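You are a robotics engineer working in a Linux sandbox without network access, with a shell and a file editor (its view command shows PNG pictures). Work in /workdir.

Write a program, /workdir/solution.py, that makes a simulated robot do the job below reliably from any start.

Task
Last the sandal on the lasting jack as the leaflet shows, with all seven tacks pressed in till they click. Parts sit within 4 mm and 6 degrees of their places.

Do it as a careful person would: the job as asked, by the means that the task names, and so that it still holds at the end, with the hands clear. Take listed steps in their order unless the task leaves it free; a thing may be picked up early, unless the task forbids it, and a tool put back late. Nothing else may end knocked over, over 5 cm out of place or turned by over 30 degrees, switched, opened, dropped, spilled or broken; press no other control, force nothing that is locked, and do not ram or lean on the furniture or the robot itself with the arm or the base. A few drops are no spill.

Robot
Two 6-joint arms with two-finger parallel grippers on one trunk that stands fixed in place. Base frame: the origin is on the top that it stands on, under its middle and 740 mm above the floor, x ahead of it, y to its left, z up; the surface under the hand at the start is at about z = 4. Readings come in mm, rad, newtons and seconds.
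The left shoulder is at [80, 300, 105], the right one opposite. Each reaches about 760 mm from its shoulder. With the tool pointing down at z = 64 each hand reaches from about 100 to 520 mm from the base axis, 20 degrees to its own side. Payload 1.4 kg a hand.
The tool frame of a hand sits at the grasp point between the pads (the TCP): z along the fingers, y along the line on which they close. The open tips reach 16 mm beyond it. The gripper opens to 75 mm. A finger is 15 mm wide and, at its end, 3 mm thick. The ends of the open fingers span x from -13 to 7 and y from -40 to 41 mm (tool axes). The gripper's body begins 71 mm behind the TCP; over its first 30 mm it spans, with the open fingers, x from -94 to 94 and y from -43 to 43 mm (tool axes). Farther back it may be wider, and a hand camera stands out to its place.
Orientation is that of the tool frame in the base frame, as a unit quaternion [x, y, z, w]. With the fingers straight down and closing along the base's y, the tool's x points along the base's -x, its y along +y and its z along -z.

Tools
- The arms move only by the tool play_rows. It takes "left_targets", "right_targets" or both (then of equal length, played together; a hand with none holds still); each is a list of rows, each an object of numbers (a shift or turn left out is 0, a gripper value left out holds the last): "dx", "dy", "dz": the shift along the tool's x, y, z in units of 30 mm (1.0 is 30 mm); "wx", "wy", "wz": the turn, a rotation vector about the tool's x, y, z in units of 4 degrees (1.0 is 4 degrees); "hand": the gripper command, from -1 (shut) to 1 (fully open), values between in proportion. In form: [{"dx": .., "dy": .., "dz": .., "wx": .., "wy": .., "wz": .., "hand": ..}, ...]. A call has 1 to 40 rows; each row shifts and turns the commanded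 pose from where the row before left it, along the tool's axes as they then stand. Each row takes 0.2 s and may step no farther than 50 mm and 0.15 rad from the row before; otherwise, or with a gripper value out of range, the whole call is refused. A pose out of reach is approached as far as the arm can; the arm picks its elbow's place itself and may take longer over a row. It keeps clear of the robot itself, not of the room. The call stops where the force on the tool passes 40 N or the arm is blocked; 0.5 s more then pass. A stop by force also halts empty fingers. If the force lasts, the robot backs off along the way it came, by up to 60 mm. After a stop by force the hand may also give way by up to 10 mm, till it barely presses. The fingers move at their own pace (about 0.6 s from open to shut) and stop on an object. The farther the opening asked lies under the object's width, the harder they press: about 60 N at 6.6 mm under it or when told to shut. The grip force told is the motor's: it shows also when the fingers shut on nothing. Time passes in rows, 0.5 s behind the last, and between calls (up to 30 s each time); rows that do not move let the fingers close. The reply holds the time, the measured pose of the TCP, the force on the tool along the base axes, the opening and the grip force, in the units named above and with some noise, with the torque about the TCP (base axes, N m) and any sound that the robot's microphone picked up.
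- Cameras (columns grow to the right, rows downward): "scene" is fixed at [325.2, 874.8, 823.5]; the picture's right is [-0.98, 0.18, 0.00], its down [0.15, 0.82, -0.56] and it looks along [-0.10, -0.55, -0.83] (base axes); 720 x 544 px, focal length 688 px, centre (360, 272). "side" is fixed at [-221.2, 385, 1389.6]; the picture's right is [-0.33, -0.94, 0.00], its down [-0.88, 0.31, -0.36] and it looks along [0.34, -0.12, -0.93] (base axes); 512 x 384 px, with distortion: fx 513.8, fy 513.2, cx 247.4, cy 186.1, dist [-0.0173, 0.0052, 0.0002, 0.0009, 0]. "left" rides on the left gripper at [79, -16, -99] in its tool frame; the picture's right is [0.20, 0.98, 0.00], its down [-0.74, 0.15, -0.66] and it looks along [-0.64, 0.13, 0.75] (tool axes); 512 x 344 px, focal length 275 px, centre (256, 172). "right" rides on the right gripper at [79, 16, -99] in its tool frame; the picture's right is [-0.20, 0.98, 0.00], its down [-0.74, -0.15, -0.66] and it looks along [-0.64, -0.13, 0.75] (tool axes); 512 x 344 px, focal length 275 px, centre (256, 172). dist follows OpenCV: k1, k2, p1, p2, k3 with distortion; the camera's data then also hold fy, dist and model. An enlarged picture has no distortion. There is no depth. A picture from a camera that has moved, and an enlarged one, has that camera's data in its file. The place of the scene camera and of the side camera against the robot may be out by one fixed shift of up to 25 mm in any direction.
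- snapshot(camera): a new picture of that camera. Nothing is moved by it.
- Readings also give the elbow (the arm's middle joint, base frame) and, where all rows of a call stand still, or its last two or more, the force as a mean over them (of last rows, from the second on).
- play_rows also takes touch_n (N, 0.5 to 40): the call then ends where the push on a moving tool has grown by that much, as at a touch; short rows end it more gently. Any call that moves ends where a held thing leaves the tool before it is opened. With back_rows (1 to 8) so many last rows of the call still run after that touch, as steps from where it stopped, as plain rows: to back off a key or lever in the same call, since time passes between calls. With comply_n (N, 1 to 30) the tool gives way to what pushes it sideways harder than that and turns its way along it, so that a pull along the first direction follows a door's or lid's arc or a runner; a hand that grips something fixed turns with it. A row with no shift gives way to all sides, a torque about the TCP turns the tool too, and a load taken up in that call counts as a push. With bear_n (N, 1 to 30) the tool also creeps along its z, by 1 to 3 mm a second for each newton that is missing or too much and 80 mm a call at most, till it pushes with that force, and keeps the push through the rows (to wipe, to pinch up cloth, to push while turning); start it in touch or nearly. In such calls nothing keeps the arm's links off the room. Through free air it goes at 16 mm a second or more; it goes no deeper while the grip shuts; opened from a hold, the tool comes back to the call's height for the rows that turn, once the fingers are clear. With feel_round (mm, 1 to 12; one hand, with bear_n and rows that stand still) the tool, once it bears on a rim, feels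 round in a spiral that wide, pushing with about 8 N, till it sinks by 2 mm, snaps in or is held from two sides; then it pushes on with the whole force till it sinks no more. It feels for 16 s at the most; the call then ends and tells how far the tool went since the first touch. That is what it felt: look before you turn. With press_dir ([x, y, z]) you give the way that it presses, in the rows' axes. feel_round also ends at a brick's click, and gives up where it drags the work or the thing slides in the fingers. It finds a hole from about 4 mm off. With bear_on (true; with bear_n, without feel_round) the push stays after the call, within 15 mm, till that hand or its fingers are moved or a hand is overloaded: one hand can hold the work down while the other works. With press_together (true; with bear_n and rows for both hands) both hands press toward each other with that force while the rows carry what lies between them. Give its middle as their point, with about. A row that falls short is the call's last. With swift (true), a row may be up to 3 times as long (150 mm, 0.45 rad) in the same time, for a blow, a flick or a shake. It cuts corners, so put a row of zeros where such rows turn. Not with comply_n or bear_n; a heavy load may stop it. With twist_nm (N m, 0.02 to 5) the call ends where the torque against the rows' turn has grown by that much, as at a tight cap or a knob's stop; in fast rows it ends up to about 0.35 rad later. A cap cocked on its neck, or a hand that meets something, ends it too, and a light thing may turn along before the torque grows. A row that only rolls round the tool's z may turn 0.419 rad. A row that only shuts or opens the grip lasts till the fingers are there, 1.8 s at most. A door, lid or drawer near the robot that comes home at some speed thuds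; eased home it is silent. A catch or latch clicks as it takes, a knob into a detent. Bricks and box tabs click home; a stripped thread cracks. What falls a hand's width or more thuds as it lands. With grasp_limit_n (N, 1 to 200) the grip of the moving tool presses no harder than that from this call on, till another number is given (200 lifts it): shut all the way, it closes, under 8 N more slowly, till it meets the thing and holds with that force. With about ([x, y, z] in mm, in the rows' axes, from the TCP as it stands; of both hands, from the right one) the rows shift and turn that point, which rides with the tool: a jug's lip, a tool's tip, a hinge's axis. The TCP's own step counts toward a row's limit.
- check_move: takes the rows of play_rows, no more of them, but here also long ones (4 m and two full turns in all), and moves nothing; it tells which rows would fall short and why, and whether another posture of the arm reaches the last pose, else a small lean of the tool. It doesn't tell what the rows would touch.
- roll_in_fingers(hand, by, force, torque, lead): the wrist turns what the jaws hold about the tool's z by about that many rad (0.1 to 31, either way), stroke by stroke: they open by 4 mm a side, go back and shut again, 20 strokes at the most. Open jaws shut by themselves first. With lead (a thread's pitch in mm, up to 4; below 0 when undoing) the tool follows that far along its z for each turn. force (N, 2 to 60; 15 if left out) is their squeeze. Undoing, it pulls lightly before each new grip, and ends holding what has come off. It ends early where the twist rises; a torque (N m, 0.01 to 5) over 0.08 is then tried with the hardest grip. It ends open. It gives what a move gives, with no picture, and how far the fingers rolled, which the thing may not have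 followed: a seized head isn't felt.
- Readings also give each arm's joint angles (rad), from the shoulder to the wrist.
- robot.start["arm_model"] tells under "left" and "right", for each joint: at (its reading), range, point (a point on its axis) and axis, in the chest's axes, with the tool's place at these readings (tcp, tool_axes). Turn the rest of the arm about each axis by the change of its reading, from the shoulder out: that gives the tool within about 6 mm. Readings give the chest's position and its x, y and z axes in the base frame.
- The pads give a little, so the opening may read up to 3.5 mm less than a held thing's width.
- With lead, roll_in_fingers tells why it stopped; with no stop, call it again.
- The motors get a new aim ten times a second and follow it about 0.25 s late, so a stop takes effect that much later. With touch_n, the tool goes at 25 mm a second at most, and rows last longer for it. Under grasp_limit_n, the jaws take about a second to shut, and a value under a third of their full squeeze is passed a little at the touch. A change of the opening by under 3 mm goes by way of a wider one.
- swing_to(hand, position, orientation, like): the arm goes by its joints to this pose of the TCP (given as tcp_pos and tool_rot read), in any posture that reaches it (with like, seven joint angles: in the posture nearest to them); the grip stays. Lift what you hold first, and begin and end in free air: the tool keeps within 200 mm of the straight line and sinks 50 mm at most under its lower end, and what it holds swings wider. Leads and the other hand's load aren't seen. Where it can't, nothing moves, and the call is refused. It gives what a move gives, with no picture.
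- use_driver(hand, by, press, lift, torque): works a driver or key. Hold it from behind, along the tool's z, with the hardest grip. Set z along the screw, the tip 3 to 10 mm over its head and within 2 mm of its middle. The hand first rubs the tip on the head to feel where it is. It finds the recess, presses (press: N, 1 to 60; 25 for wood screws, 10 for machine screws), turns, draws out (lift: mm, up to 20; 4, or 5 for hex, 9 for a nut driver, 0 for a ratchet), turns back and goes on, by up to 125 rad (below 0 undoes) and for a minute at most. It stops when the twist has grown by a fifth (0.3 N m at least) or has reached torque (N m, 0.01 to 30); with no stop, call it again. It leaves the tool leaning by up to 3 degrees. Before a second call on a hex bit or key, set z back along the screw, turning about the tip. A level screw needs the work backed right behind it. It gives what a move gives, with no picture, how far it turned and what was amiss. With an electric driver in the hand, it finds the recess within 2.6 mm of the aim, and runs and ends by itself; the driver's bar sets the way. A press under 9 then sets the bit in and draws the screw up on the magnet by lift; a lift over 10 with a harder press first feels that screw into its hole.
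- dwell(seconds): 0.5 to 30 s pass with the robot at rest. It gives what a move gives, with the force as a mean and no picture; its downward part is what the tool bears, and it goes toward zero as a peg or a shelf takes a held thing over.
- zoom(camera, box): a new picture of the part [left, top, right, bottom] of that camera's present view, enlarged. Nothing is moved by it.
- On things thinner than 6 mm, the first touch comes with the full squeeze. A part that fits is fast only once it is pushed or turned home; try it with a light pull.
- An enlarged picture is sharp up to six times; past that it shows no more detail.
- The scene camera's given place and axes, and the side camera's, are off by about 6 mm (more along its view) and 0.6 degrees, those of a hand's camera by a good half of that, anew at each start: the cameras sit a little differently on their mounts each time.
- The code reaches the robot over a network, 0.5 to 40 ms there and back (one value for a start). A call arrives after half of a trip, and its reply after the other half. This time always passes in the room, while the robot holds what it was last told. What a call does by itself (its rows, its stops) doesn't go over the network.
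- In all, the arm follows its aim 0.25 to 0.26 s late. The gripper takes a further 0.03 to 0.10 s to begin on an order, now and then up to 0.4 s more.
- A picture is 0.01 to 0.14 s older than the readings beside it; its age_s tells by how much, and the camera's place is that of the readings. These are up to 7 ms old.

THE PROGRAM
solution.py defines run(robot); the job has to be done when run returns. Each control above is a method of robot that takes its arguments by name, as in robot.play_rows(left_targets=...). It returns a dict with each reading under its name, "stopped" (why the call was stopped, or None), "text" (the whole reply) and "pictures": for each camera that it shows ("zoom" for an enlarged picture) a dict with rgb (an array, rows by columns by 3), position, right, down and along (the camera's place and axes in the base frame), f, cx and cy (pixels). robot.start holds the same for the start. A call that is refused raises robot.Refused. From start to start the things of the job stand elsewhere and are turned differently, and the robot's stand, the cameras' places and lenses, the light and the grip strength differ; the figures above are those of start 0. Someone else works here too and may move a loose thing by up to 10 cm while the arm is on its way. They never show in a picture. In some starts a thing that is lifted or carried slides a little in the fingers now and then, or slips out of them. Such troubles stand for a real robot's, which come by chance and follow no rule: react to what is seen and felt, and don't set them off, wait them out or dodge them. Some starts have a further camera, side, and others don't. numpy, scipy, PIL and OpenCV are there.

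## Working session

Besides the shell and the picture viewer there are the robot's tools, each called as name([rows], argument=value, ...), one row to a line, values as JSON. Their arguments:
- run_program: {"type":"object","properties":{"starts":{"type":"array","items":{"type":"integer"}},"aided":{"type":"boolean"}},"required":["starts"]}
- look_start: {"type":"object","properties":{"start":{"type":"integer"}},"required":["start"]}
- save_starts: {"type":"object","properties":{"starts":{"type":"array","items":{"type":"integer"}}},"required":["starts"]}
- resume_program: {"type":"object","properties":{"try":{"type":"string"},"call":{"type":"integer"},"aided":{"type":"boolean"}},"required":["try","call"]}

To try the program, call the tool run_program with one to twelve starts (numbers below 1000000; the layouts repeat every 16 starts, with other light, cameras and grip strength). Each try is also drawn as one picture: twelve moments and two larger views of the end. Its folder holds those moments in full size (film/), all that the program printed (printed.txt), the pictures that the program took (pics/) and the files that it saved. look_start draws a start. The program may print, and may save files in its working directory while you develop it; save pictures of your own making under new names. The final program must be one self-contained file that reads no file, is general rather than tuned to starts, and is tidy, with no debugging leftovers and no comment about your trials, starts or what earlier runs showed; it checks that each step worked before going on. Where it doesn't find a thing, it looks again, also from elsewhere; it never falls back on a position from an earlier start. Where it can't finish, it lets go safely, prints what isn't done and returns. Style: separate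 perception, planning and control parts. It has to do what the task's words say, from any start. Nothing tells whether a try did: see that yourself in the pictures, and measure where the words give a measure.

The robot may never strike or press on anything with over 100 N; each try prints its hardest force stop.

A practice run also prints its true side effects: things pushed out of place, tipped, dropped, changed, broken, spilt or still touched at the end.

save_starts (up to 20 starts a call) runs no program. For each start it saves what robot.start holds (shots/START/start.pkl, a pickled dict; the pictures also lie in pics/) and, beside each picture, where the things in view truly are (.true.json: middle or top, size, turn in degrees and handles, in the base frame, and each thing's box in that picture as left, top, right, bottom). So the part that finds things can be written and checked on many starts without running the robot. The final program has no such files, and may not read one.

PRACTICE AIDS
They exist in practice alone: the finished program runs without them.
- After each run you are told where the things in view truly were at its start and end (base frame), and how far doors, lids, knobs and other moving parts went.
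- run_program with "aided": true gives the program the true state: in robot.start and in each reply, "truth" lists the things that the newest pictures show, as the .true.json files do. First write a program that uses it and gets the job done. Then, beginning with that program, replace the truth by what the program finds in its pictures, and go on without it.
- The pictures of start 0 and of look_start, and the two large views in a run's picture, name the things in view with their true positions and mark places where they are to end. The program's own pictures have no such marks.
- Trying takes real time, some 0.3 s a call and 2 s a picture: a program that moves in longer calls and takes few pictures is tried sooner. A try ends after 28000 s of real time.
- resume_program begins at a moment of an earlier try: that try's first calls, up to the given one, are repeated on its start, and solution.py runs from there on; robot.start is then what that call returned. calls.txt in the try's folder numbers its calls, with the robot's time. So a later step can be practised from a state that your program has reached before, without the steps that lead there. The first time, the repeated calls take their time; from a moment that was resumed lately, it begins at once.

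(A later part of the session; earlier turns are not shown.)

View /workdir/runs/063_start144/film.png

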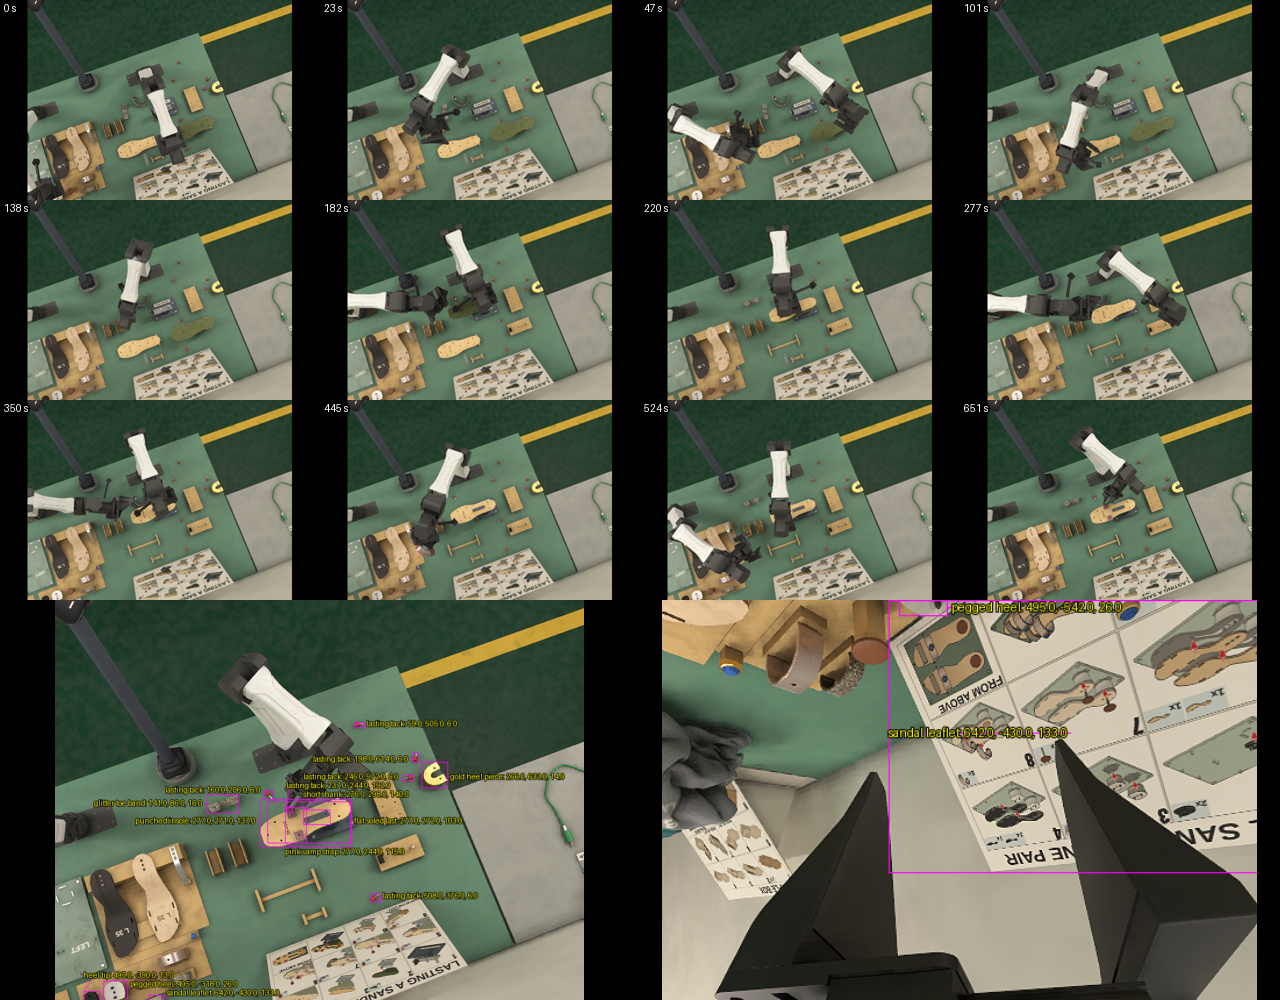

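View /workdir/runs/063_start151/film.png

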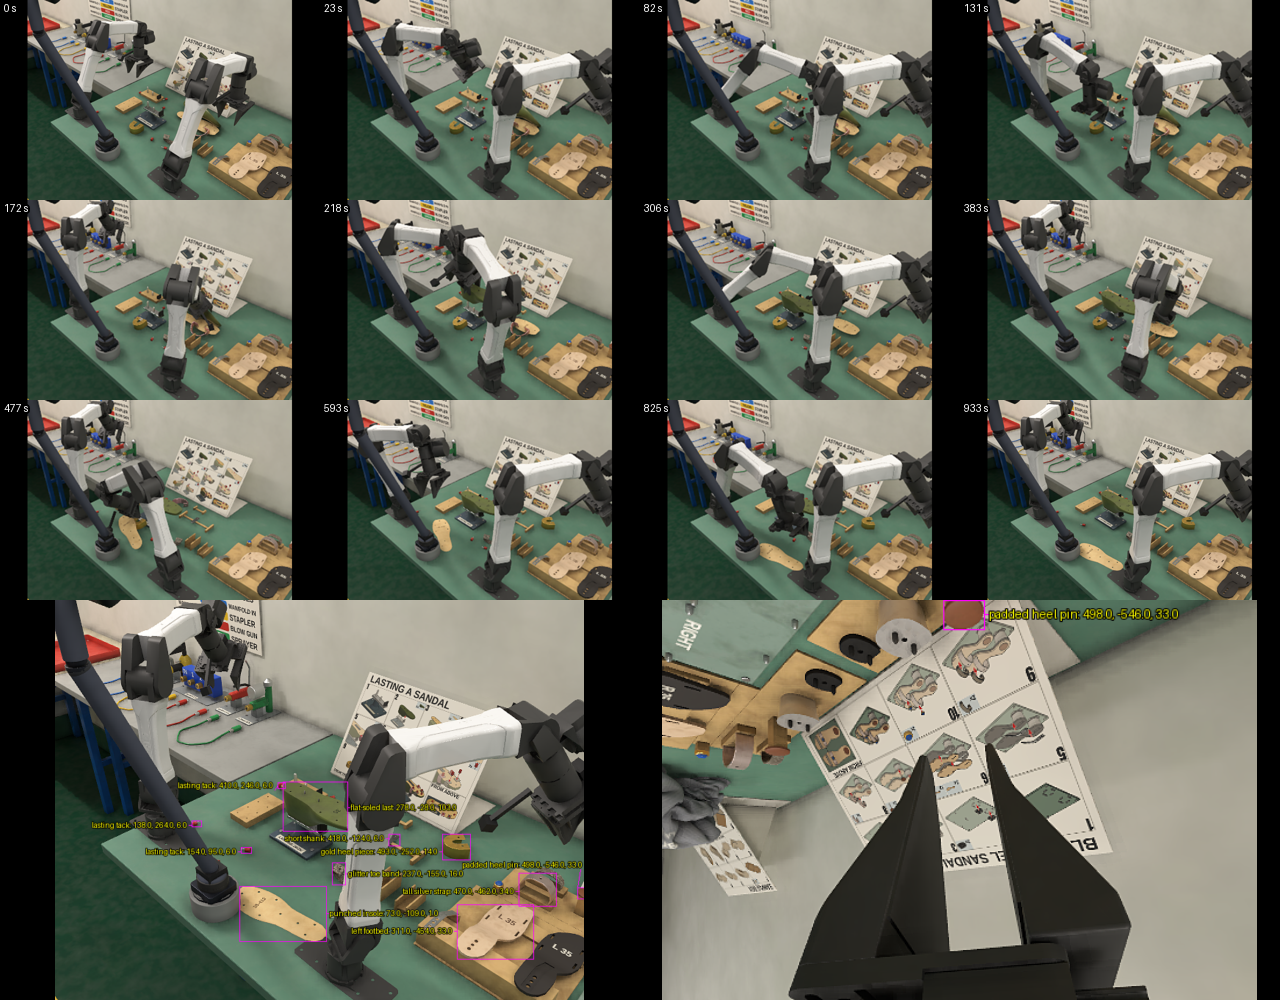

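```bash
cd /workdir && cat src/e_arm.py
```

```text
# ======================================================================
# Control: one arm with its gripper and its camera
# ======================================================================

class Trouble(Exception):
    """A step did not go as planned."""


class Unseen(Trouble):
    """A search of the whole bench has found nothing."""


class Stopped(Trouble):
    """The robot ended a move before its last row."""


class Barred(Stopped):
    """The robot kept the arm from a pose."""


def eased(length):
    """The shares of a way at which its rows end; the length is given in longest rows."""
    for count in itertools.count(1):
        k = np.arange(count)
        pace = np.minimum(np.minimum((k + 1) / 2.2, ((count - k) / 3.6) ** 1.6), 1)
        if pace.sum() >= length:
            return np.cumsum(pace) / pace.sum()


class Arm:
    """Poses and joint angles are the true ones, by the calibration, unless they are called readings."""

    STIFFNESS = np.array([80, 80, 80, 10, 10, 10.0])        # N m / rad
    FRICTION = np.array([2.6, 5.5, 5.5, 4.5, 2.8, 2.7]) / 1000      # rad by which a moving joint trails
    STICTION = np.array([6, 10, 12, 10, 10, 8]) / 1000              # and by which a resting one may stick
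    MOST_LEAD = 0.19        # rad; an arm that trails by more counts as blocked
    BENDING = 0.05          # what the links give, as a share of what the motors give

    def __init__(self, robot, name):
        self.robot, self.name = robot, name
        self.kin = Kinematics(robot.start["arm_model"][name], np.round(np.array(robot.start["chest position"]) / 5) * 5)
        self.heading, self.bias, self.stand, self.held, self.in_hand = np.zeros(6), np.zeros(6), 0, None, None
        self.grasp = self.partner = None
        self.lens, self.mounts, self.barred, self.trail = robot.start["pictures"][name], [], [], []
        self.snapped = self.thudded = False     # what has been heard while this arm moved
        self.doubt = 0.0        # how little the commanded pose is known since a move was cut short (0 to 1)
        self.read(robot.start)
        self.command, self.parked = self.kin.forward(self.q_read), False
        self.calibration = Calibration(self.kin, inv(self.reading) @ told_pose(self.lens))
        self.balls = hand_balls(np.sign(self.calibration.told_mount[1, 3]))

    def read(self, reply):
        self.reading = pose(reply[self.name + "_tcp_pos"], Rotation.from_quat(reply[self.name + "_tool_rot"]).as_matrix())
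        self.q_read = self.kin.inverse(self.kin.level @ self.reading)
        self.opening = reply[self.name + "_opening"]
        self.force = np.array(reply[self.name + "_ft_force"])  #D

    @property
    def q(self):
        return self.q_read + self.calibration.error(self.q_read, self.heading)

    @property
    def pose(self):
        return self.kin.forward(self.q)

    @property
    def camera(self):
        return self.pose @ self.calibration.mount()

    def learn_camera(self, views):
        """Takes the camera's told mount and its colour cast from all its pictures so far."""
        mounts = np.array(self.mounts)
        self.calibration.told_mount = pose(mounts[:, :3, 3].mean(0), Rotation.from_matrix(mounts[:, :3, :3]).mean().as_matrix())
        self.calibration.bench_hue = bench_hue(views)
        for view in views:
            view.update()

    def level(self, change):
        self.kin.level, self.command = change @ self.kin.level, change @ self.command

    def margin(self, q):
        """How far (rad) postures are from the joints' ends, and from those that the robot does not allow."""
        margin = np.array(self.kin.margin(q - self.calibration.values[:6]))
        folded = (margin > 0) & ((q[..., 2] > 2.0) | (np.abs(q[..., 0]) > 1.5))
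        if folded.any():
            room = guarded_room(self.kin, q[folded], 20) - 60 * np.maximum(q[folded][:, 2] - 2.45, 0)
            margin[folded] = np.minimum(margin[folded], LEAST_MARGIN + (room + 22) / 190)
        for barred in self.barred:
            margin = np.minimum(margin, joint_span(q, barred) / 200 - 0.1)
        return margin

    def hold(self, thing, in_hand=None):
        self.held, self.in_hand = thing, in_hand
        if thing:
            thing.pose = self.pose @ in_hand

    def give(self, q, force, point):
        """By how much the joints' commands must lead for a force (N) on the world at a point of the tool."""
        points, axes, tool = self.kin.joint_lines(q)
        return np.cross(axes, apply(tool, point) - points) @ force / 1000 / self.STIFFNESS

    def carrying(self, q):
        if not self.held or self.held.part is not LAST:
            return 0
        return self.give(q, LAST_WEIGHT * Z, apply(self.in_hand, LAST_BALANCE))

    def resting(self):
        """The commanded pose under which the arm stays where it is and presses on nothing."""
        return self.kin.forward(self.q_read + self.bias + self.carrying(self.q))

    def rows(self, commands):
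        steps = [inv(a) @ b for a, b in zip([self.command, *commands], commands)]
        values = [np.r_[step[:3, 3] / 30, rotvec(step) / (4 * DEG)].tolist() for step in steps]
        return [dict(zip(("dx", "dy", "dz", "wx", "wy", "wz"), row)) for row in values]

    def play(self, commands, opening=None, **options):
        """Plays commanded poses as rows; a step that is too long for a row takes several."""
        steps = [(a, b, int(np.divide(gap(a, b), (49, 0.145)).max()) + 1) for a, b in zip([self.command, *commands], commands)]
        poses = [self.command] + [blend(a, b, (k + 1) / count) for a, b, count in steps for k in range(count)]
        rows, self.command = self.rows(poses[1:]), commands[-1]
        if opening is not None:
            rows[0]["hand"] = float(np.clip(2 * opening / OPEN - 1, -1, 1))
        self.stand, self.parked = self.stand + 1, False
        for first in range(0, len(rows), 40):
            reply = self.robot.play_rows(**{self.name + "_targets": rows[first:first + 40]}, **options)
            self.read(reply)
            self.partner.read(reply)
            heard = " ".join(line for line in reply["text"].splitlines() if "heard" in line)
            self.snapped |= "snap" in heard or "click" in heard
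            self.thudded |= "thud" in heard
            if reply["stopped"]:
                self.command, self.doubt = self.resting(), 1.0
                raise Stopped(f"the {self.name} arm was stopped: {reply['stopped']}")
            if short := re.search(r"out of reach.*?row (\d+).*?short by ([\d.]+) mm and ([\d.]+) rad", reply["text"]):
                before, aim = poses[first + int(short[1]) - 1:][:2]
                share = np.divide([float(short[2]), float(short[3])], np.add(gap(before, aim), (0.5, 0.01))).max()
                self.command, self.doubt = blend(aim, before, min(share, 1)), 0.7
                raise Barred(f"the {self.name} arm has fallen short")

    def follow(self, path, opening=None, press=None, free=True):
        """Goes through postures, one a row. Each joint's command leads by what its friction and its load take.

        press adds a lead for each row. Only a free arm learns from where it comes to rest.
        """
        q, start, heading, commands = self.q, self.q_read, self.heading, []
        lead = self.kin.inverse(self.command) - self.q_read - self.carrying(q) - self.bias
        lead = np.clip(lead, -self.STICTION, self.STICTION)
        for k, target in enumerate(path):
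            way = np.sign(target - q) * (np.abs(target - q) > 0.0005)
            lead = np.where(way == 0, lead, way * np.maximum(way * lead, self.FRICTION))
            q, heading = np.where(way == 0, q, target), np.where(way == 0, heading, way)
            reading = q - self.calibration.error(q, heading)
            commands.append(reading + lead + self.bias + self.carrying(q) + (0 if press is None else press[k]))
        servo = dict(arm=self.name, before=self.q_read, old=self.kin.inverse(self.command), commands=np.array(commands), target=path[-1] - self.calibration.error(path[-1], heading), bias=self.bias, carrying=self.carrying(q), free=free, press=press)  #D
        if press is None:
            self.check(np.array(commands))
        before = start if len(path) < 3 else reading - 0.01 * heading
        self.heading = self.heading if len(path) < 3 else heading
        try:
            self.play(self.kin.forward(np.array(commands)), opening)
        except Barred:
            self.barred += [path[-1]] * (press is None)
            raise
        finally:
            self.heading = np.clip(self.heading + (self.q_read - before) / self.calibration.PLAY[0], -1, 1)
            if self.held:
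                self.held.pose = self.pose @ self.in_hand
        keep_servo(dict(servo, after=self.q_read))  #D
        if free:
            self.learn(commands[-1], self.q_read - start, heading)

    def learn(self, command, moved, heading):
        """Learns from where a free move has ended how the joints sag, and what the commanded pose truly is."""
        lead, far = command - self.q_read - self.carrying(self.q), np.abs(moved).max() > 0.1
        error = self.doubt * (lead - heading * self.FRICTION - self.bias)
        error += lead - error - np.clip(lead - error, -0.04, 0.04)
        self.command, lead = self.kin.forward(command - error), lead - error
        self.doubt = min(self.doubt / (1 + self.doubt * far), 0.6) * (self.doubt > 0.1)
        self.bias = self.bias + (0.6 if far else 0.3) * (moved * heading > 0.002) * (lead - heading * self.FRICTION - self.bias)
        self.bias = np.clip(self.bias, lead - self.STICTION, lead + self.STICTION)

    def check(self, postures):
        """Asks the robot about a way that leads close to its own body, and bars the postures that it refuses."""
        rooms = guarded_room(self.kin, postures, self.opening)
        if rooms.min() < 40:
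            some = postures[::-1][::len(postures) // 40 + 1][::-1]
            if "fall short" in self.robot.check_move(**{self.name + "_targets": self.rows(self.kin.forward(some))})["text"]:
                self.barred.append(postures[rooms.argmin()] + self.q - self.q_read)
                raise Trouble(f"the {self.name} arm may not go so near the robot")

    def may_reach(self, tool, opening):
        """Asks the robot about a tool pose close to its own body, and bars the posture if it is refused."""
        q = self.kin.inverse(tool)
        if guarded_room(self.kin, q, opening) > 30:
            return True
        if abs(opening - self.opening) > 3:
            self.grip(opening)
        rows = self.rows([self.kin.forward(q - self.calibration.error(q) + self.bias)])
        allowed = "no clear posture" not in self.robot.check_move(**{self.name + "_targets": rows})["text"]
        self.barred += [q] * (not allowed)
        say("  may reach", self.name, tool[:3, 3].round(), allowed)  #D
        return allowed

    def paced(self, postures, step):
        """Rows along a fine chain of postures that start and end gently."""
        if np.isnan(postures).any() or self.margin(postures[1:]).min() < min(self.margin(postures[0]), 0) - 0.01:
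            raise Trouble(f"the {self.name} arm cannot reach that far")
        tools = self.kin.forward(postures)
        gaps = np.array([gap(a, b) for a, b in zip(tools, tools[1:])])
        strain = np.abs([self.carrying(q) for q in postures[::-6]]).max(0)
        turns = np.abs(np.diff(postures, axis=0)) / np.maximum(0.8 * (self.MOST_LEAD - 1.25 * strain) - 0.015, 0.015)
        run = np.r_[0, np.cumsum(np.c_[gaps / [step, min(0.125, step / 180)], turns].max(1) + 1e-9)]
        marks = eased(run[-1]) * run[-1]
        return np.column_stack([np.interp(marks, run, joint) for joint in postures.T])

    def travel(self, route, opening=None, slowly=False):
        step, self.trail = 14 if slowly else 26 if self.held and self.held.part is LAST else 43, []
        self.follow(np.concatenate([self.paced(np.linspace(a, b, 30), step) for a, b in zip([self.q] + route, route)]), opening)

    def line(self, poses, step):
        poses = [self.pose] + list(poses)
        self.trail += poses[:-1]
        fine = [blend(a, b, share) for a, b in zip(poses, poses[1:]) for share in np.arange(6) / 6] + poses[-1:]
        return self.paced(self.kin.inverse(np.array(fine)), step)

    def move(self, poses, step=14, opening=None, free=True):
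        """Moves the tool in straight lines through poses."""
        self.follow(self.line(poses, step), opening, free=free)

    def back_out(self, step=8):
        """Goes back, without the loops, along the straight moves made since the tool was last in free air."""
        poses, k = [self.pose], len(self.trail)
        while k > 0:
            k = next((n for n in range(k) if gap(self.trail[n], poses[-1])[0] < 9), k - 1)
            poses.append(self.trail[k])
        if len(poses) > 1:
            self.move(poses[1:], step, free=False)
        self.trail = []

    def settle(self, T, point=(0, 0, 8), within=0.5, along=Z, tries=8, free=True):
        """Nudges the arm till a point of the tool is where the pose T puts it; along one direction it may be farther off.

        The joints stick and slip, so each nudge uses only the few that promise the least scatter.
        """
        weights = np.eye(3) - 0.7 * np.outer(along, along)
        for attempt in range(tries):
            q, now = self.q, self.pose
            miss = np.r_[weights @ (apply(T, point) - apply(now, point)), 25 * rotvec(T @ inv(now))]
            say("    settle", miss.round(1))  #D
            if np.linalg.norm(miss) > 4 or np.linalg.norm(miss[3:]) > 0.8:
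                self.move([T], 8, free=free)
                if attempt and np.linalg.norm(miss[:3]) > 4 and gap(now, self.pose)[0] < 0.6:
                    raise Trouble(f"the {self.name} hand is held up")
            elif np.linalg.norm(miss[:3]) < within * (1 + attempt / 10):
                break
            else:
                points, axes, _ = self.kin.joint_lines(q)
                levers, best = np.c_[np.cross(axes, apply(now, point) - points) @ weights, 25 * axes], (np.inf, 0)
                for joints in (list(c) for n in (1, 2, 3) for c in itertools.combinations(range(6), n)):
                    turns = np.zeros(6)
                    turns[joints] = np.linalg.lstsq(levers[joints].T, miss, rcond=None)[0]
                    cost = ((turns @ levers - miss) ** 2).sum() + ((0.0016 * levers[joints]) ** 2).sum() + 200 * turns @ turns
                    best = (cost, turns) if cost < best[0] else best
                self.follow([q + best[1]], free=free)

    def grip(self, opening, force=200):
        self.play([self.command], opening, grasp_limit_n=force)

    def touch_down(self, direction, expected, most=8.0):
        """Creeps along a direction till the tool is held up, about the expected distance on. Returns how far it went."""
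        start, ahead = self.pose, expected + 1.5
        while True:
            self.move([shifted(start, ahead * direction)], 4, free=False)
            gone = np.dot(self.pose[:3, 3] - start[:3, 3], direction)
            say("  touch", round(ahead, 1), round(gone, 1), self.force)  #D
            if ahead - gone > 1.4 or ahead > expected + most:
                return gone
            ahead += 2.0

    def press(self, poses, point, force, step=4):
        """Moves through poses while a point of the tool pushes with a force (N), or with what a soft posture bears.

        Returns by how much the links then bend, so that the tool is not as far along as it reads.
        """
        path = self.line(poses, step)
        path, lead = np.r_[path, path[-1:]], self.give(path[-1], force, point)
        shares = np.minimum(0.5 + np.arange(len(path)) / 4, 1) * min(self.MOST_LEAD / np.abs(lead).max(), 1)
        with contextlib.suppress(Stopped):
            self.follow(path, press=np.outer(shares, lead), free=False)
        return self.BENDING * np.dot(apply(self.command, point) - apply(self.reading, point), unit(force))

    def relax(self):
        self.play([self.resting()])

    def look(self, points=None, border=6.0):
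        """A picture, enlarged so that it just holds these points with a border (mm) around them."""
        width, height = self.lens["rgb"].shape[1::-1]
        span = width
        if points is not None:
            seen = apply(inv(self.camera), points)
            depth = np.maximum(seen[:, 2:], 30)
            pixels = self.lens["f"] * seen[:, :2] / depth + [self.lens["cx"], self.lens["cy"]]
            margin = self.lens["f"] * border / depth
            low, high = np.maximum((pixels - margin).min(0), 0), np.minimum((pixels + margin).max(0), [width, height])
            span = max(((high - low) * [1, width / height]).max(), width / 6)
        if span > 0.85 * width:
            picture = self.robot.snapshot(camera=self.name)["pictures"][self.name]
        else:
            size = np.array([span, span * height / width])
            corner = np.clip((low + high - size) / 2, 0, [width, height] - size)
            picture = self.robot.zoom(camera=self.name, box=[float(v) for v in np.r_[corner, corner + size]])["pictures"]["zoom"]
        self.mounts.append(inv(self.reading) @ told_pose(picture))
        view = View(picture, self.calibration, self.heading, self.hand, self.beside)
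        keep_view(self, view)  #D
        return view

    @property
    def hand(self):
        return Hand(self.name, (self.name, self.stand), self.pose, self.opening, self.held and (self.held.part.mesh, self.in_hand))

    @property
    def beside(self):
        return None if self.partner.parked else self.partner.hand

    def viewpoint(self, q):
        return Viewpoint(self.lens, self.calibration.mount(), self.hand._replace(tool=self.kin.forward(q)), self.beside)
```

```bash
cd /workdir && cat src/g_hands.py
```

```text
# ======================================================================
# Control: taking things up, changing the hold, and bringing them to their places
# ======================================================================

class Handling(Lookout):
    def refit(self, thing, views, reach):
        """Updates the pose of a thing that is not in the hand which took the pictures."""
        tilt = 0.06 if thing.leaning else 0.015
        fit = fit_shape(thing.part.mesh, thing.pose, views, reach, (8, 8, 2.5, tilt, tilt, 0.15), self.scene.blockers(thing))
        say("  refit", thing.part.name, round(fit.support, 2), round(fit.seen, 2), (thing.part.middle(fit.pose) - thing.middle).round(1), dpose(thing.pose, fit.pose))  #D
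        draw("refit", views[-1], [(thing.part.mesh, fit.pose)])  #D
        if fit.support < 0.55 or fit.seen < min(0.15, 6 / thing.part.radius) or shade(thing.part, fit.pose, views[-1]) < -0.3:
            return False
        thing.pose = fit.pose
        return True

    def seek_again(self, thing):
        """Looks for a thing around where it was."""
        self.views = []
        fit = self.examine(thing.part, thing.middle, [thing.pose], [thing])
        if self.scene.lacks(thing.part, fit, [thing]):
            thing.pose = fit.pose
        else:
            self.scene.lose(thing)

    def feel_in_hand(self, arm, views, reach):
        """Updates the pose of the held thing in the fingers. Returns False if the pictures show that it is not there."""
        part, blockers = arm.held.part, self.scene.blockers(arm.held)

        def fitted(looseness, pivot=0):
            guess = turned_about(arm.in_hand, 8 * Z, Y * pivot * DEG)
            sigma = (3, 0.7, 3, *looseness * np.array([0.04, 0.12, 0.04]))
            return fit_shape(part.mesh, guess, views, reach + looseness, sigma, blockers, arm.name)

        fit, least = fitted(0.001 if part is TACK else 1), 0.5 if part is LAST else 0.4
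        if part is LAST:        # it is heavy enough to turn between the pads
            pivoted = [fitted(2.5, pivot) for pivot in range(-50, 51, 10)]
            for other in pivoted:
                other.support = (other.support - 0.03 - 0.15 * gap(other.pose, arm.in_hand)[1]) * (other.seen >= 0.12)
            fit = max([fit] + [other for other in pivoted if other.support > least], key=lambda other: other.support)
        elif fit.support < least:
            fit = fitted(2.5)
        say("  in hand", part.name, round(fit.support, 2), round(fit.seen, 2), dpose(arm.in_hand @ pose(inv(arm.in_hand)[:3, 3]), fit.pose @ pose(inv(arm.in_hand)[:3, 3])))  #D
        draw("inhand", views[-1], [(part.mesh, views[-1].hand.tool @ fit.pose)])  #D
        if fit.seen < 0.12 or fit.support < least:
            return fit.seen < 0.12
        sight = unit(part.middle(fit.pose) - arm.calibration.mount()[:3, 3]) * (part is TACK)      # too small to tell its distance
        arm.hold(arm.held, shifted(fit.pose, sight * np.dot(sight, part.middle(arm.in_hand) - part.middle(fit.pose))))
        return True

    def size_up(self, thing, work, earlier=(), nearer=False):
        """Brings the open hand over a thing, or from there nearer to it, and measures it. Returns the earlier views and the new one."""
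        arm, (back, reach) = work.arm, (16, 3) if nearer else (45, 8)
        before = thing.pose = thing.pose if nearer else work.way[-1]
        tool = shifted(thing.pose @ work.grasp.pose, -back * work.direction)
        if nearer:
            arm.move([tool])
        else:
            self.reach(arm, tool, work.opening)
        views = [*earlier, arm.look(apply(thing.pose, thing.part.corners), reach + 4)]
        if not self.refit(thing, views, reach):
            arm.back_out(14)
            if thing in self.scene.lying():
                self.seek_again(thing)
            thing.missed += [work.grasp.pose] * int(not nearer and np.linalg.norm(thing.middle - thing.part.middle(before)) < 8)
            raise Trouble(f"the {thing.part.name} is not where it was")
        if thing.part is TACK:
            thing.pose = spun_like(thing.pose, before)
        return views

    def close_on(self, thing, work, views=None):
        """Brings the open hand to a thing, by sight, and shuts it. Returns whether the fingers hold something."""
        arm, grasp = work.arm, work.grasp
        self.size_up(thing, work, views or self.size_up(thing, work), nearer=True)
        tool = thing.pose @ grasp.pose
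        touching = grasp.touching and (thing.part is not INSOLE_PART or thing.lowest < 6)
        above = shifted(tool, -2.5 * touching * work.direction)
        arm.move([above], 7, free=False)
        arm.settle(above, within=0.8, along=0.7 * work.direction, tries=4, free=False)
        if touching:
            arm.touch_down(work.direction, 2.5, 2.5 if thing.leaning or thing.lowest > 6 else 8)
        arm.grip(0, 60 if thing.part is LAST or thing.part is TACK and 5 < grasp.width < 20 else 25)
        self.views = []
        in_hand = inv(arm.pose) @ thing.pose
        say("  shut", thing.part.name, arm.opening, _STATE["reply"][arm.name + "_gripper_force"], "for", round(grasp.width, 1), dpose(tool, arm.pose))  #D
        arm.grasp = grasp
        arm.hold(thing, squeezed(in_hand, inv(grasp.pose)))
        return grasp.width - 5.5 < arm.opening < grasp.width * 1.1 + 3

    def take(self, thing, goal, waiting=()):
        """Takes a thing up, after what hinders that. It is planned anew if the robot or a close look speaks against it."""
        waiting = [*waiting, thing]
        while other := hindrance(self.scene, thing, waiting):
            self.set_aside(other, waiting)
            waiting.append(other)
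        views = best_views(self.views, thing.middle, thing.part.radius, 2 * bool(thing.missed))
        for _ in range(14):
            work = (len(thing.missed) < 4 or thing.lowest > 40) and plan_pick(self.scene, thing, goal)
            if not work:
                break
            arm, tool = work.arm, work.way[-1] @ work.grasp.pose
            self.make_way(arm)
            if arm.may_reach(tool, work.opening):
                say("PICK", thing.part.name, arm.name, "width %.1f open %.1f cost %.2f+%.2f" % (work.grasp.width, work.opening, work.cost, work.grasp.cost), tool[:3, 2])  #D
                views = self.size_up(thing, work, views[-2:])
                as_planned = np.less(gap(tool, thing.pose @ work.grasp.pose), (2.5, 0.06)).all()
                if as_planned or pick_site(self.scene, thing).work(arm, work.grasp):
                    return self.pick(thing, work, views)
        self.seek_again(thing)
        if thing in self.scene.things and thing.lowest < 40:
            self.rake(thing)
        raise Trouble(f"no hand can get at the {thing.part.name}")

    def rake(self, thing):
        """Drives a thing along the bench with the shut fingertips, to where hands have more room."""
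        work, thing.missed = plan_rake(self.scene, thing), []
        if work is None:
            return
        arm, shift, start = work.arm, work.way[0, :3, 3] - work.way[-1, :3, 3], work.way[-1] @ work.grasp.pose
        say("RAKE", thing.part.name, arm.name, thing.middle.round(), shift.round(), start[:3, 3].round(), start[:3, 2], start[:3, 1], work.cost)  #D
        self.reach(arm, shifted(start, -45 * work.direction), 0)
        arm.move([shifted(start, -10 * work.direction), shifted(start, 3 * Z)], 8, free=False)
        arm.touch_down(-Z, 3)
        end = shifted(arm.pose, shift + (-1 if thing.part in (SHANK_PART, INSOLE_PART) else 2.5) * Z)
        arm.move([shifted(end, -shift), end, shifted(end, 3 * Z - 5 * unit(shift))], 6, free=False)
        thing.pose = shifted(thing.pose, shift - 5 * unit(shift))
        arm.trail = [plan_retreat(self.scene, arm, work.direction)]
        arm.back_out(12)
        self.seek_again(thing)

    def pick(self, thing, work, views):
        """Grips a thing and lifts it. The grasp counts as missed till the thing is seen in the fingers."""
        arm = work.arm
        thing.missed.append(work.grasp.pose)
        if self.close_on(thing, work, views):
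            start = arm.pose
            arm.move([shifted(start, T[:3, 3] - work.way[-1][:3, 3]) for T in work.way[-2::-1]], 10)
            arm.trail = []
            if self.feel_in_hand(arm, [arm.look(apply(thing.pose, thing.part.corners))], 4):
                thing.missed.pop()
                return
            if thing.part is TACK and arm.opening > 1.5:
                self.set_aside(thing)
            else:
                arm.move([shifted(start, 2 * Z)], 10, free=False)
        if arm.held:
            self.let_go(arm, work)
            self.seek_again(thing)
        raise Trouble(f"the {thing.part.name} is not held as it should be")

    def let_go(self, arm, work):
        """Opens the hand and draws it back."""
        arm.hold(None)
        with contextlib.suppress(Stopped):
            arm.relax()
        arm.grip(work.opening)
        if arm.opening < 1.5:       # the fingertips are in a hole of the thing, and would carry it off while they try to spread
            arm.grip(0)
        arm.trail = [plan_retreat(self.scene, arm, work.direction)]
        arm.back_out(12)

    def lay_down(self, work):
        arm, thing = work.arm, work.arm.held
        say("LAY", thing.part.name, work.way[-1][:3, 3])  #D
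        self.reach(arm, work.way[0] @ inv(arm.in_hand))
        tool = work.way[-1] @ inv(arm.in_hand)
        arm.move([shifted(tool, (4 - min(tip_height(tool, work.grasp.width), 0)) * Z)], 10)
        arm.touch_down(-Z, 4)
        self.let_go(arm, work)
        thing.pose, self.views = work.way[-1], []
        if thing.leaning or not self.refit(thing, [arm.look(apply(thing.pose, thing.part.corners), 12)], 8):
            self.seek_again(thing)
        if thing not in self.scene.things:
            raise Trouble(f"the {thing.part.name} is lost")

    def set_aside(self, thing, waiting=()):
        """Lays a thing down on a free part of the bench."""
        say("SET ASIDE", thing.part.name)  #D
        thing.asides += 1
        if thing in self.scene.lying():
            self.take(thing, None, waiting)
        work = plan_laying_down(self.scene, next(arm for arm in self.arms if arm.held is thing))
        if work is None:
            raise Trouble(f"there is no room to lay the {thing.part.name} down")
        self.lay_down(work)

    def recover(self, afresh):
        """Draws the hands back into free air and checks what they hold. To start afresh, they lay it down."""
        for arm in self.arms:
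            arm.back_out()
        for arm in self.arms:
            thing = arm.held
            if thing and arm.opening < arm.grasp.width - 7:
                say("LOST", thing.part.name)  #D
                arm.hold(None)
                self.scene.lose(thing)
                self.views = []
            elif thing and (not self.feel_in_hand(arm, [arm.look(apply(thing.pose, thing.part.corners), 15)], 8) or afresh):
                if work := plan_laying_down(self.scene, arm):
                    self.lay_down(work)

    def hand_over(self, giver, T, goal):
        """Holds the thing up in the pose T, and has the other hand take it with a grasp that works at the goal."""
        thing, taker = giver.held, giver.partner
        say("HAND OVER", thing.part.name, T[:3, 3])  #D
        self.reach(giver, T @ inv(giver.in_hand))
        if not self.feel_in_hand(giver, [giver.look(apply(thing.pose, thing.part.corners), 15)], 4):
            raise Trouble(f"the {thing.part.name} is not held as it should be")
        site = handover_site(thing.part, thing.pose, giver, giver.q, giver.grasp, self.scene.hard_clouds([thing]))
        plan = plan_direct([taker], site, goal)
        if plan is None:
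            raise Trouble(f"the {taker.name} hand cannot get at the {thing.part.name}")
        if not self.close_on(thing, plan[1]):
            self.let_go(taker, plan[1])
            giver.hold(thing, giver.in_hand)
            raise Trouble(f"the {taker.name} hand has missed the {thing.part.name}")
        self.let_go(giver, Work(giver, giver.grasp, None, thing.pose[:3, :3] @ giver.grasp.approach, giver.grasp.width + 12, 0))
        self.park(giver)
        self.feel_in_hand(taker, [taker.look(apply(thing.pose, thing.part.corners))], 5)

    def fetch(self, thing, goal):
        """Gets a thing into a hand, with a hold that works at the goal. Returns the work to be done there."""
        thing.fetches += 1
        for _ in range(7):
            if thing not in self.scene.things:
                raise Trouble(f"the {thing.part.name} is lost")
            arm = next((arm for arm in self.arms if arm.held is thing), None)
            if arm is None:
                self.take(thing, goal)
                continue
            hold = present_hold(arm)
            work = goal.work(arm, hold.grasp) or goal.eased(1.8).work(arm, hold.grasp)
            if any(arm.thudded for arm in self.arms):
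                raise Trouble("something has fallen")
            if work:
                return work
            change = plan_change_of_hold(self.scene, thing, [hold], goal)
            if change is None:
                self.set_aside(thing)
            elif isinstance(change[2], Work):
                self.lay_down(change[2])
            else:
                self.hand_over(arm, change[2], goal)
        raise Trouble(f"no hold on the {thing.part.name} suits its place")
```

```bash
cd /workdir && sed -n 1,255p src/h_job.py
```

```text
# ======================================================================
# Control: bringing a held thing to its place, by sight
# ======================================================================

class Mounting:
    """A held thing on its way onto the jack or the last (the base). The other arm watches from the side.

    Poses of the thing, and the focus (the points that matter most once it is in place), are in the base's frame.
    """

    def __init__(self, job, work, place, focus, border):
        self.job, self.scene, self.work, self.thing, self.arm = job, job.scene, work, work.arm.held, work.arm
        self.shape, self.base = self.scene.base_for(self.thing)
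        self.way = inv(self.base) @ work.way
        self.focus, self.border = np.array(focus, float), border
        self.views, self.offsets, self.touched = [], {}, False
        self.own = apply(inv(self.way[-1] if place is None else place), focus)
        self.along = X if self.thing.part in SLIDING else Z

    def tool(self, T):
        """The tool pose that gives the thing this pose on the base."""
        return self.base @ T @ inv(self.arm.in_hand)

    def miss(self, T):
        """How far the thing's points of the focus are from where the pose T puts them."""
        return apply(inv(self.base) @ self.thing.pose, self.own) - apply(T, self.own)

    def look(self, arm):
        return arm.look(np.r_[apply(self.base, self.focus), apply(self.thing.pose, self.own)], self.border)

    def look_from_both(self):
        return [self.look(arm) for arm in (self.arm.partner, self.arm) if not arm.parked]

    def measure_afresh(self, reach, goal):
        """Measures from the sides that tell most, for a thing that is next lined up at the goal.

        These pictures are kept, since one side alone tells little of depth. After a touch they count for the base only.
        """
        watcher, self.views, self.touched = self.arm.partner, [], False
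        tools = np.array([self.arm.pose, self.tool(goal), self.tool(self.way[-1])])
        focus = apply(self.base @ goal, self.own)
        for q in plan_watch(self.scene, watcher, (self.shape, self.base), focus, tools, self.base[:3, :3] @ self.along):
            if joint_span(q, watcher.q) > 1:
                offset = self.offsets.get(watcher.hand.stand, np.eye(4))
                self.job.go(watcher, q, OPEN)
                self.offsets[watcher.hand.stand] = offset
            self.views.append(self.look(watcher))
        self.views.append(self.look(self.arm))
        self.fit([], reach)

    def measure(self):
        self.fit(self.look_from_both(), 3)

    def fit(self, fresh, reach):
        """Updates the poses of the base and of the thing in the fingers; they may be off by about reach (mm)."""
        arm, part, views, found = self.arm, self.thing.part, self.views + fresh, []
        for reach, slipped in zip(reach * np.array([1, 1.6, 0.6, 2.8]), [self.touched] * 3 + [True]):
            slipped = slipped and bool(fresh)
            offsets, sigma = dict(self.offsets), (reach / 9 if slipped else 1) * np.array([4, 1.5, 4, 0.05, 0.15, 0.05])
            bodies = [Body(self.shape, self.base, (4, 4, 3, 0.012, 0.012, 0.03)),
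                      Body(part.mesh, arm.in_hand, sigma, arm.name, self.views if slipped else ())]
            base, held = fit_shapes(bodies, views, reach, samples=450, offsets=offsets)
            say("  measured %d %.2f %.2f | %.2f %.2f w%.2f" % (len(views), base.support, base.seen, held.support, held.seen, held.weakest), "base", (apply(inv(self.base) @ base.pose, self.focus) - self.focus).mean(0).round(1), (rotvec(inv(self.base) @ base.pose) / DEG).round(1), "held", (apply(held.pose, self.own) - apply(arm.in_hand, self.own)).mean(0).round(1), (rotvec(held.pose @ inv(arm.in_hand)) / DEG).round(1), base.slips.get(arm.partner.hand.stand))  #D
            base.support *= self.scene.may_bear(part, base.pose)
            found.append((base.support + held.support + held.weakest / 2 - 0.03 * len(found) - 0.1 * slipped, base, held, offsets))
            if base.support > 0.55 and held.weakest > (0.58 if fresh else 0.7):
                break
        _, base, held, self.offsets = max(found, key=lambda fit: fit[0])
        for view in fresh or views:  #D
            draw("m", view, [(self.shape, base.drawn[view]), (part.mesh, held.drawn[view])])  #D
        if base.support < 0.45:
            raise Trouble(f"the place for the {part.name} is not where it was")
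        if held.support < 0.45:
            raise Trouble(f"the {part.name} is not held as it should be")
        self.base = base.pose
        arm.hold(self.thing, held.pose)
        if part is not LAST:
            self.scene.move_assembly(base.pose)

    def come_near(self):
        self.job.reach(self.arm, self.tool(self.way[0]))
        self.measure_afresh(5, self.way[1])

    def line_up(self, T, within=0.5):
        """Moves the thing freely to a pose, and corrects it by sight."""
        self.arm.move([self.tool(T)], 8)
        for _ in range(3):
            self.settle(T, within)
            if self.touched:
                self.measure_afresh(4, T)
            else:
                self.measure()
            miss = self.miss(T)
            say("  lined up", miss.round(1).tolist())  #D
            if np.linalg.norm(miss - 0.7 * np.outer(miss @ self.along, self.along), axis=1).max() < 1.6 * within:
                return
        self.settle(T, within)

    def settle(self, T, within, **options):
        point = apply(self.arm.in_hand, self.own.mean(0))
        self.arm.settle(self.tool(T), point, within, self.base[:3, :3] @ self.along, **options)

    def go_on(self, poses, step=4):
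        """Moves the thing on through poses, where it may touch. Returns how far it stays from the last one."""
        self.touched = True
        self.arm.move([self.tool(T) for T in poses], step, free=False)
        say("  short", self.miss(poses[-1]).round(1).tolist(), (rotvec(inv(self.base @ poses[-1]) @ self.thing.pose) / DEG).round(1), self.arm.force)  #D
        return self.miss(poses[-1]).mean(0)

    def thread(self, above, depth, circles=(0.8, 1.4, 2.0)):
        """Lowers the thing from a pose by a depth at which holes and pins have met.

        Where it is held up, it feels round in circles; if that fails, it is lifted and tried again a little aside.
        """
        inside = shifted(above, -depth * Z)
        for aside in np.r_[[0 * Z, 0 * Z], 1.2 * compass(4)]:
            self.line_up(shifted(above, aside))
            short = self.go_on([shifted(inside, aside)])
            for radius in circles:
                if short[2] > 1.7:
                    short = self.go_on(shifted(inside, aside + radius * compass(8)[np.r_[0:8, 0]]), 1.0)
            self.measure()
            miss = self.miss(inside)
            say("  threaded", miss.round(1).tolist())  #D
            if miss[:, 2].max() < 2.2 and np.linalg.norm(miss[:, :2], axis=1).max() < 3:
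                return
        raise Trouble(f"the {self.thing.part.name} does not go on")

    def slide(self, place):
        """Slides the thing along the sole to its place. Where it catches, it goes back and on again at another height."""
        for lift in (1.5, 0.5, 2.6, 1.5):
            along = self.miss(place).mean(0)[0]
            for share in (1, 0.5, 0) if abs(along) > 20 else (1, 0):
                short, sideways, _ = self.go_on([shifted(place, [share * along, 0, lift])], 6)
                if abs(sideways) > 5:
                    raise Trouble(f"the {self.thing.part.name} is pushed aside")
            if short * np.sign(along) < 3:
                return
            self.go_on([shifted(place, [short + 6 * np.sign(along), 0, lift])])
        raise Trouble(f"the {self.thing.part.name} does not slide home")

    def press_in(self, entry):
        """Presses the held tack in. Its tip enters the tab's hole, which lies aside by the entry, and draws that along.

        Where the tip is held up, the tack is lifted, measured and tried again a little aside.
        """
        arm, seat = self.arm, shifted(self.way[-1], -2 * Z)
        for aside in np.r_[[0 * Z, 0 * Z], 1.8 * compass(4)]:
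            self.line_up(shifted(self.way[1], entry + aside), 0.4)
            height = 12.2 + self.go_on([shifted(seat, entry + aside + 12.2 * Z)])[2]
            self.settle(shifted(seat, aside + height * Z), 0.6, tries=3, free=False)
            arm.snapped, aim = False, aside + 9 * Z
            for force, highest in ((4, np.inf), (6.5, 9.3), (9.5, 6.8)):
                bend = arm.press([self.tool(shifted(seat, aim))], arm.in_hand[:3, 3], -force * Z)
                miss = self.miss(seat)[0]
                say("  pressed", force, miss.round(1), round(bend, 1), arm.force, arm.snapped)  #D
                if arm.snapped:
                    return
                if miss[2] + bend > highest:
                    break
                aim = miss - 3 * Z
            else:
                return
            arm.relax()
        raise Trouble("the tack does not go in")

    def release(self, rest, within=np.inf):
        """Lets go of the thing, which is to settle in the pose rest. Returns the pose in which it is then seen.

        If it does not seem to be there, within so many mm, it is looked at again from other sides.
        """
        thing, guesses = self.thing, [rest, inv(self.base) @ self.thing.pose]
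        self.job.let_go(self.arm, self.work)
        thing.pose, self.border = self.base @ rest, self.border + 10
        seen = self.scene.inspect(thing, guesses, self.views + self.look_from_both(), self.views, self.offsets)
        if seen is None or max(misfit(seen, rest, apply(rest, self.own))) > within:
            seen = self.scene.inspect(thing, guesses, self.job.view_closely(thing.middle, max(thing.part.radius, 20)))
        if seen is None:
            self.job.seek_again(thing)
            raise Trouble(f"the {thing.part.name} has not stayed where it was put")
        return seen


# ======================================================================
# The job
# ======================================================================

def laid_flat(T, z):
    return pose([T[0, 3], T[1, 3], z], rot(Z * math.atan2(T[1, 0], T[0, 0])))


def misfit(T, place, points):
    """By how much the pose T has these points off their places, at the most: sideways and in height.

    Nothing can lie lower than its place, so half of that is put down to the measurement.
    """
    off = apply(T @ inv(place), points) - points
    return np.linalg.norm(off[:, :2], axis=1).max(), np.maximum(off[:, 2], -off[:, 2] / 2).max()


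def tab_holes(part):
    return np.array([(x, y, TAB_TOP) for x, y in HOLES[part.name] if y])


class Job(Handling):
    MOST_TRIES = 12

    def __init__(self, robot):
        super().__init__(robot)
        self.tries, self.pushes, self.cleared = collections.Counter(), collections.Counter(), False
        self.heard, self.clicked = set(), set()     # the holes at which a tack has been heard to click, and is known to be home

    def mount_last(self, last):
        work = self.fetch(last, goal_site(self.scene, last, pose()))
        checkpoint(self, "last held")  #D
        mounting = Mounting(self, work, None, [(-19.5, 0, 61), (19.5, 0, 61)], 75)
        mounting.come_near()
        mounting.thread(mounting.way[1], 10, ())
        for T in (mounting.way[2], shifted(LAST_ON_JACK, 6 * Z), LAST_ON_JACK):
            mounting.go_on([T])
        seen = mounting.release(LAST_ON_JACK, 3.5)
        sideways, height = misfit(seen, LAST_ON_JACK, apply(LAST_ON_JACK, [(30, 0, -40), (110, 20, 0), (110, -20, 0)]))
        say("  verdict", sideways, height)  #D
        last.placed = bool(sideways < 4.5 and height < 3.5)

    def wrong_way_up(self, shank):
        """Whether the shank lies on its ridge, or is still being turned over."""
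        grasp = next((arm.grasp for arm in self.arms if arm.held is shank), None)
        return shank.pose[2, 2] < 0 if grasp is None else grasp.approach[2] > 0 or not grasp.touching

    def turn_over(self, shank):
        """Lays the shank down with its ridge up, by way of the other hand, and looks how it lies."""
        self.lay_down(self.fetch(shank, turning_site(self.scene, shank, SHANK_PART.rests[0])))
        self.seek_again(shank)

    def mount_sheet(self, thing):
        if thing.part is SHANK_PART and self.wrong_way_up(thing):
            return self.turn_over(thing)
        place = PLACES[thing.part]
        work = self.fetch(thing, goal_site(self.scene, thing, place))
        checkpoint(self, thing.part.name + " held")  #D
        mounting = Mounting(self, work, None, PIN_TIPS, 60 if thing.part is INSOLE_PART else 35)
        mounting.come_near()
        mounting.thread(mounting.way[1], 8)
        rest = laid_flat(mounting.way[-1], place[2, 3])
        seen = mounting.release(rest, 2.5)
        say("  verdict", misfit(seen, rest, PIN_TIPS), misfit(seen, rest, apply(rest, thing.part.corners)))  #D
        if max(misfit(seen, rest, PIN_TIPS)) < 2.5 and max(misfit(seen, rest, apply(rest, thing.part.corners))) < 6:
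            thing.pose, thing.placed = self.scene.thing(LAST).pose @ place, True

    def hang(self, thing):
        """Slides a strap or the heel piece onto the last, as far as the hold allows."""
        place = PLACES[thing.part]
```

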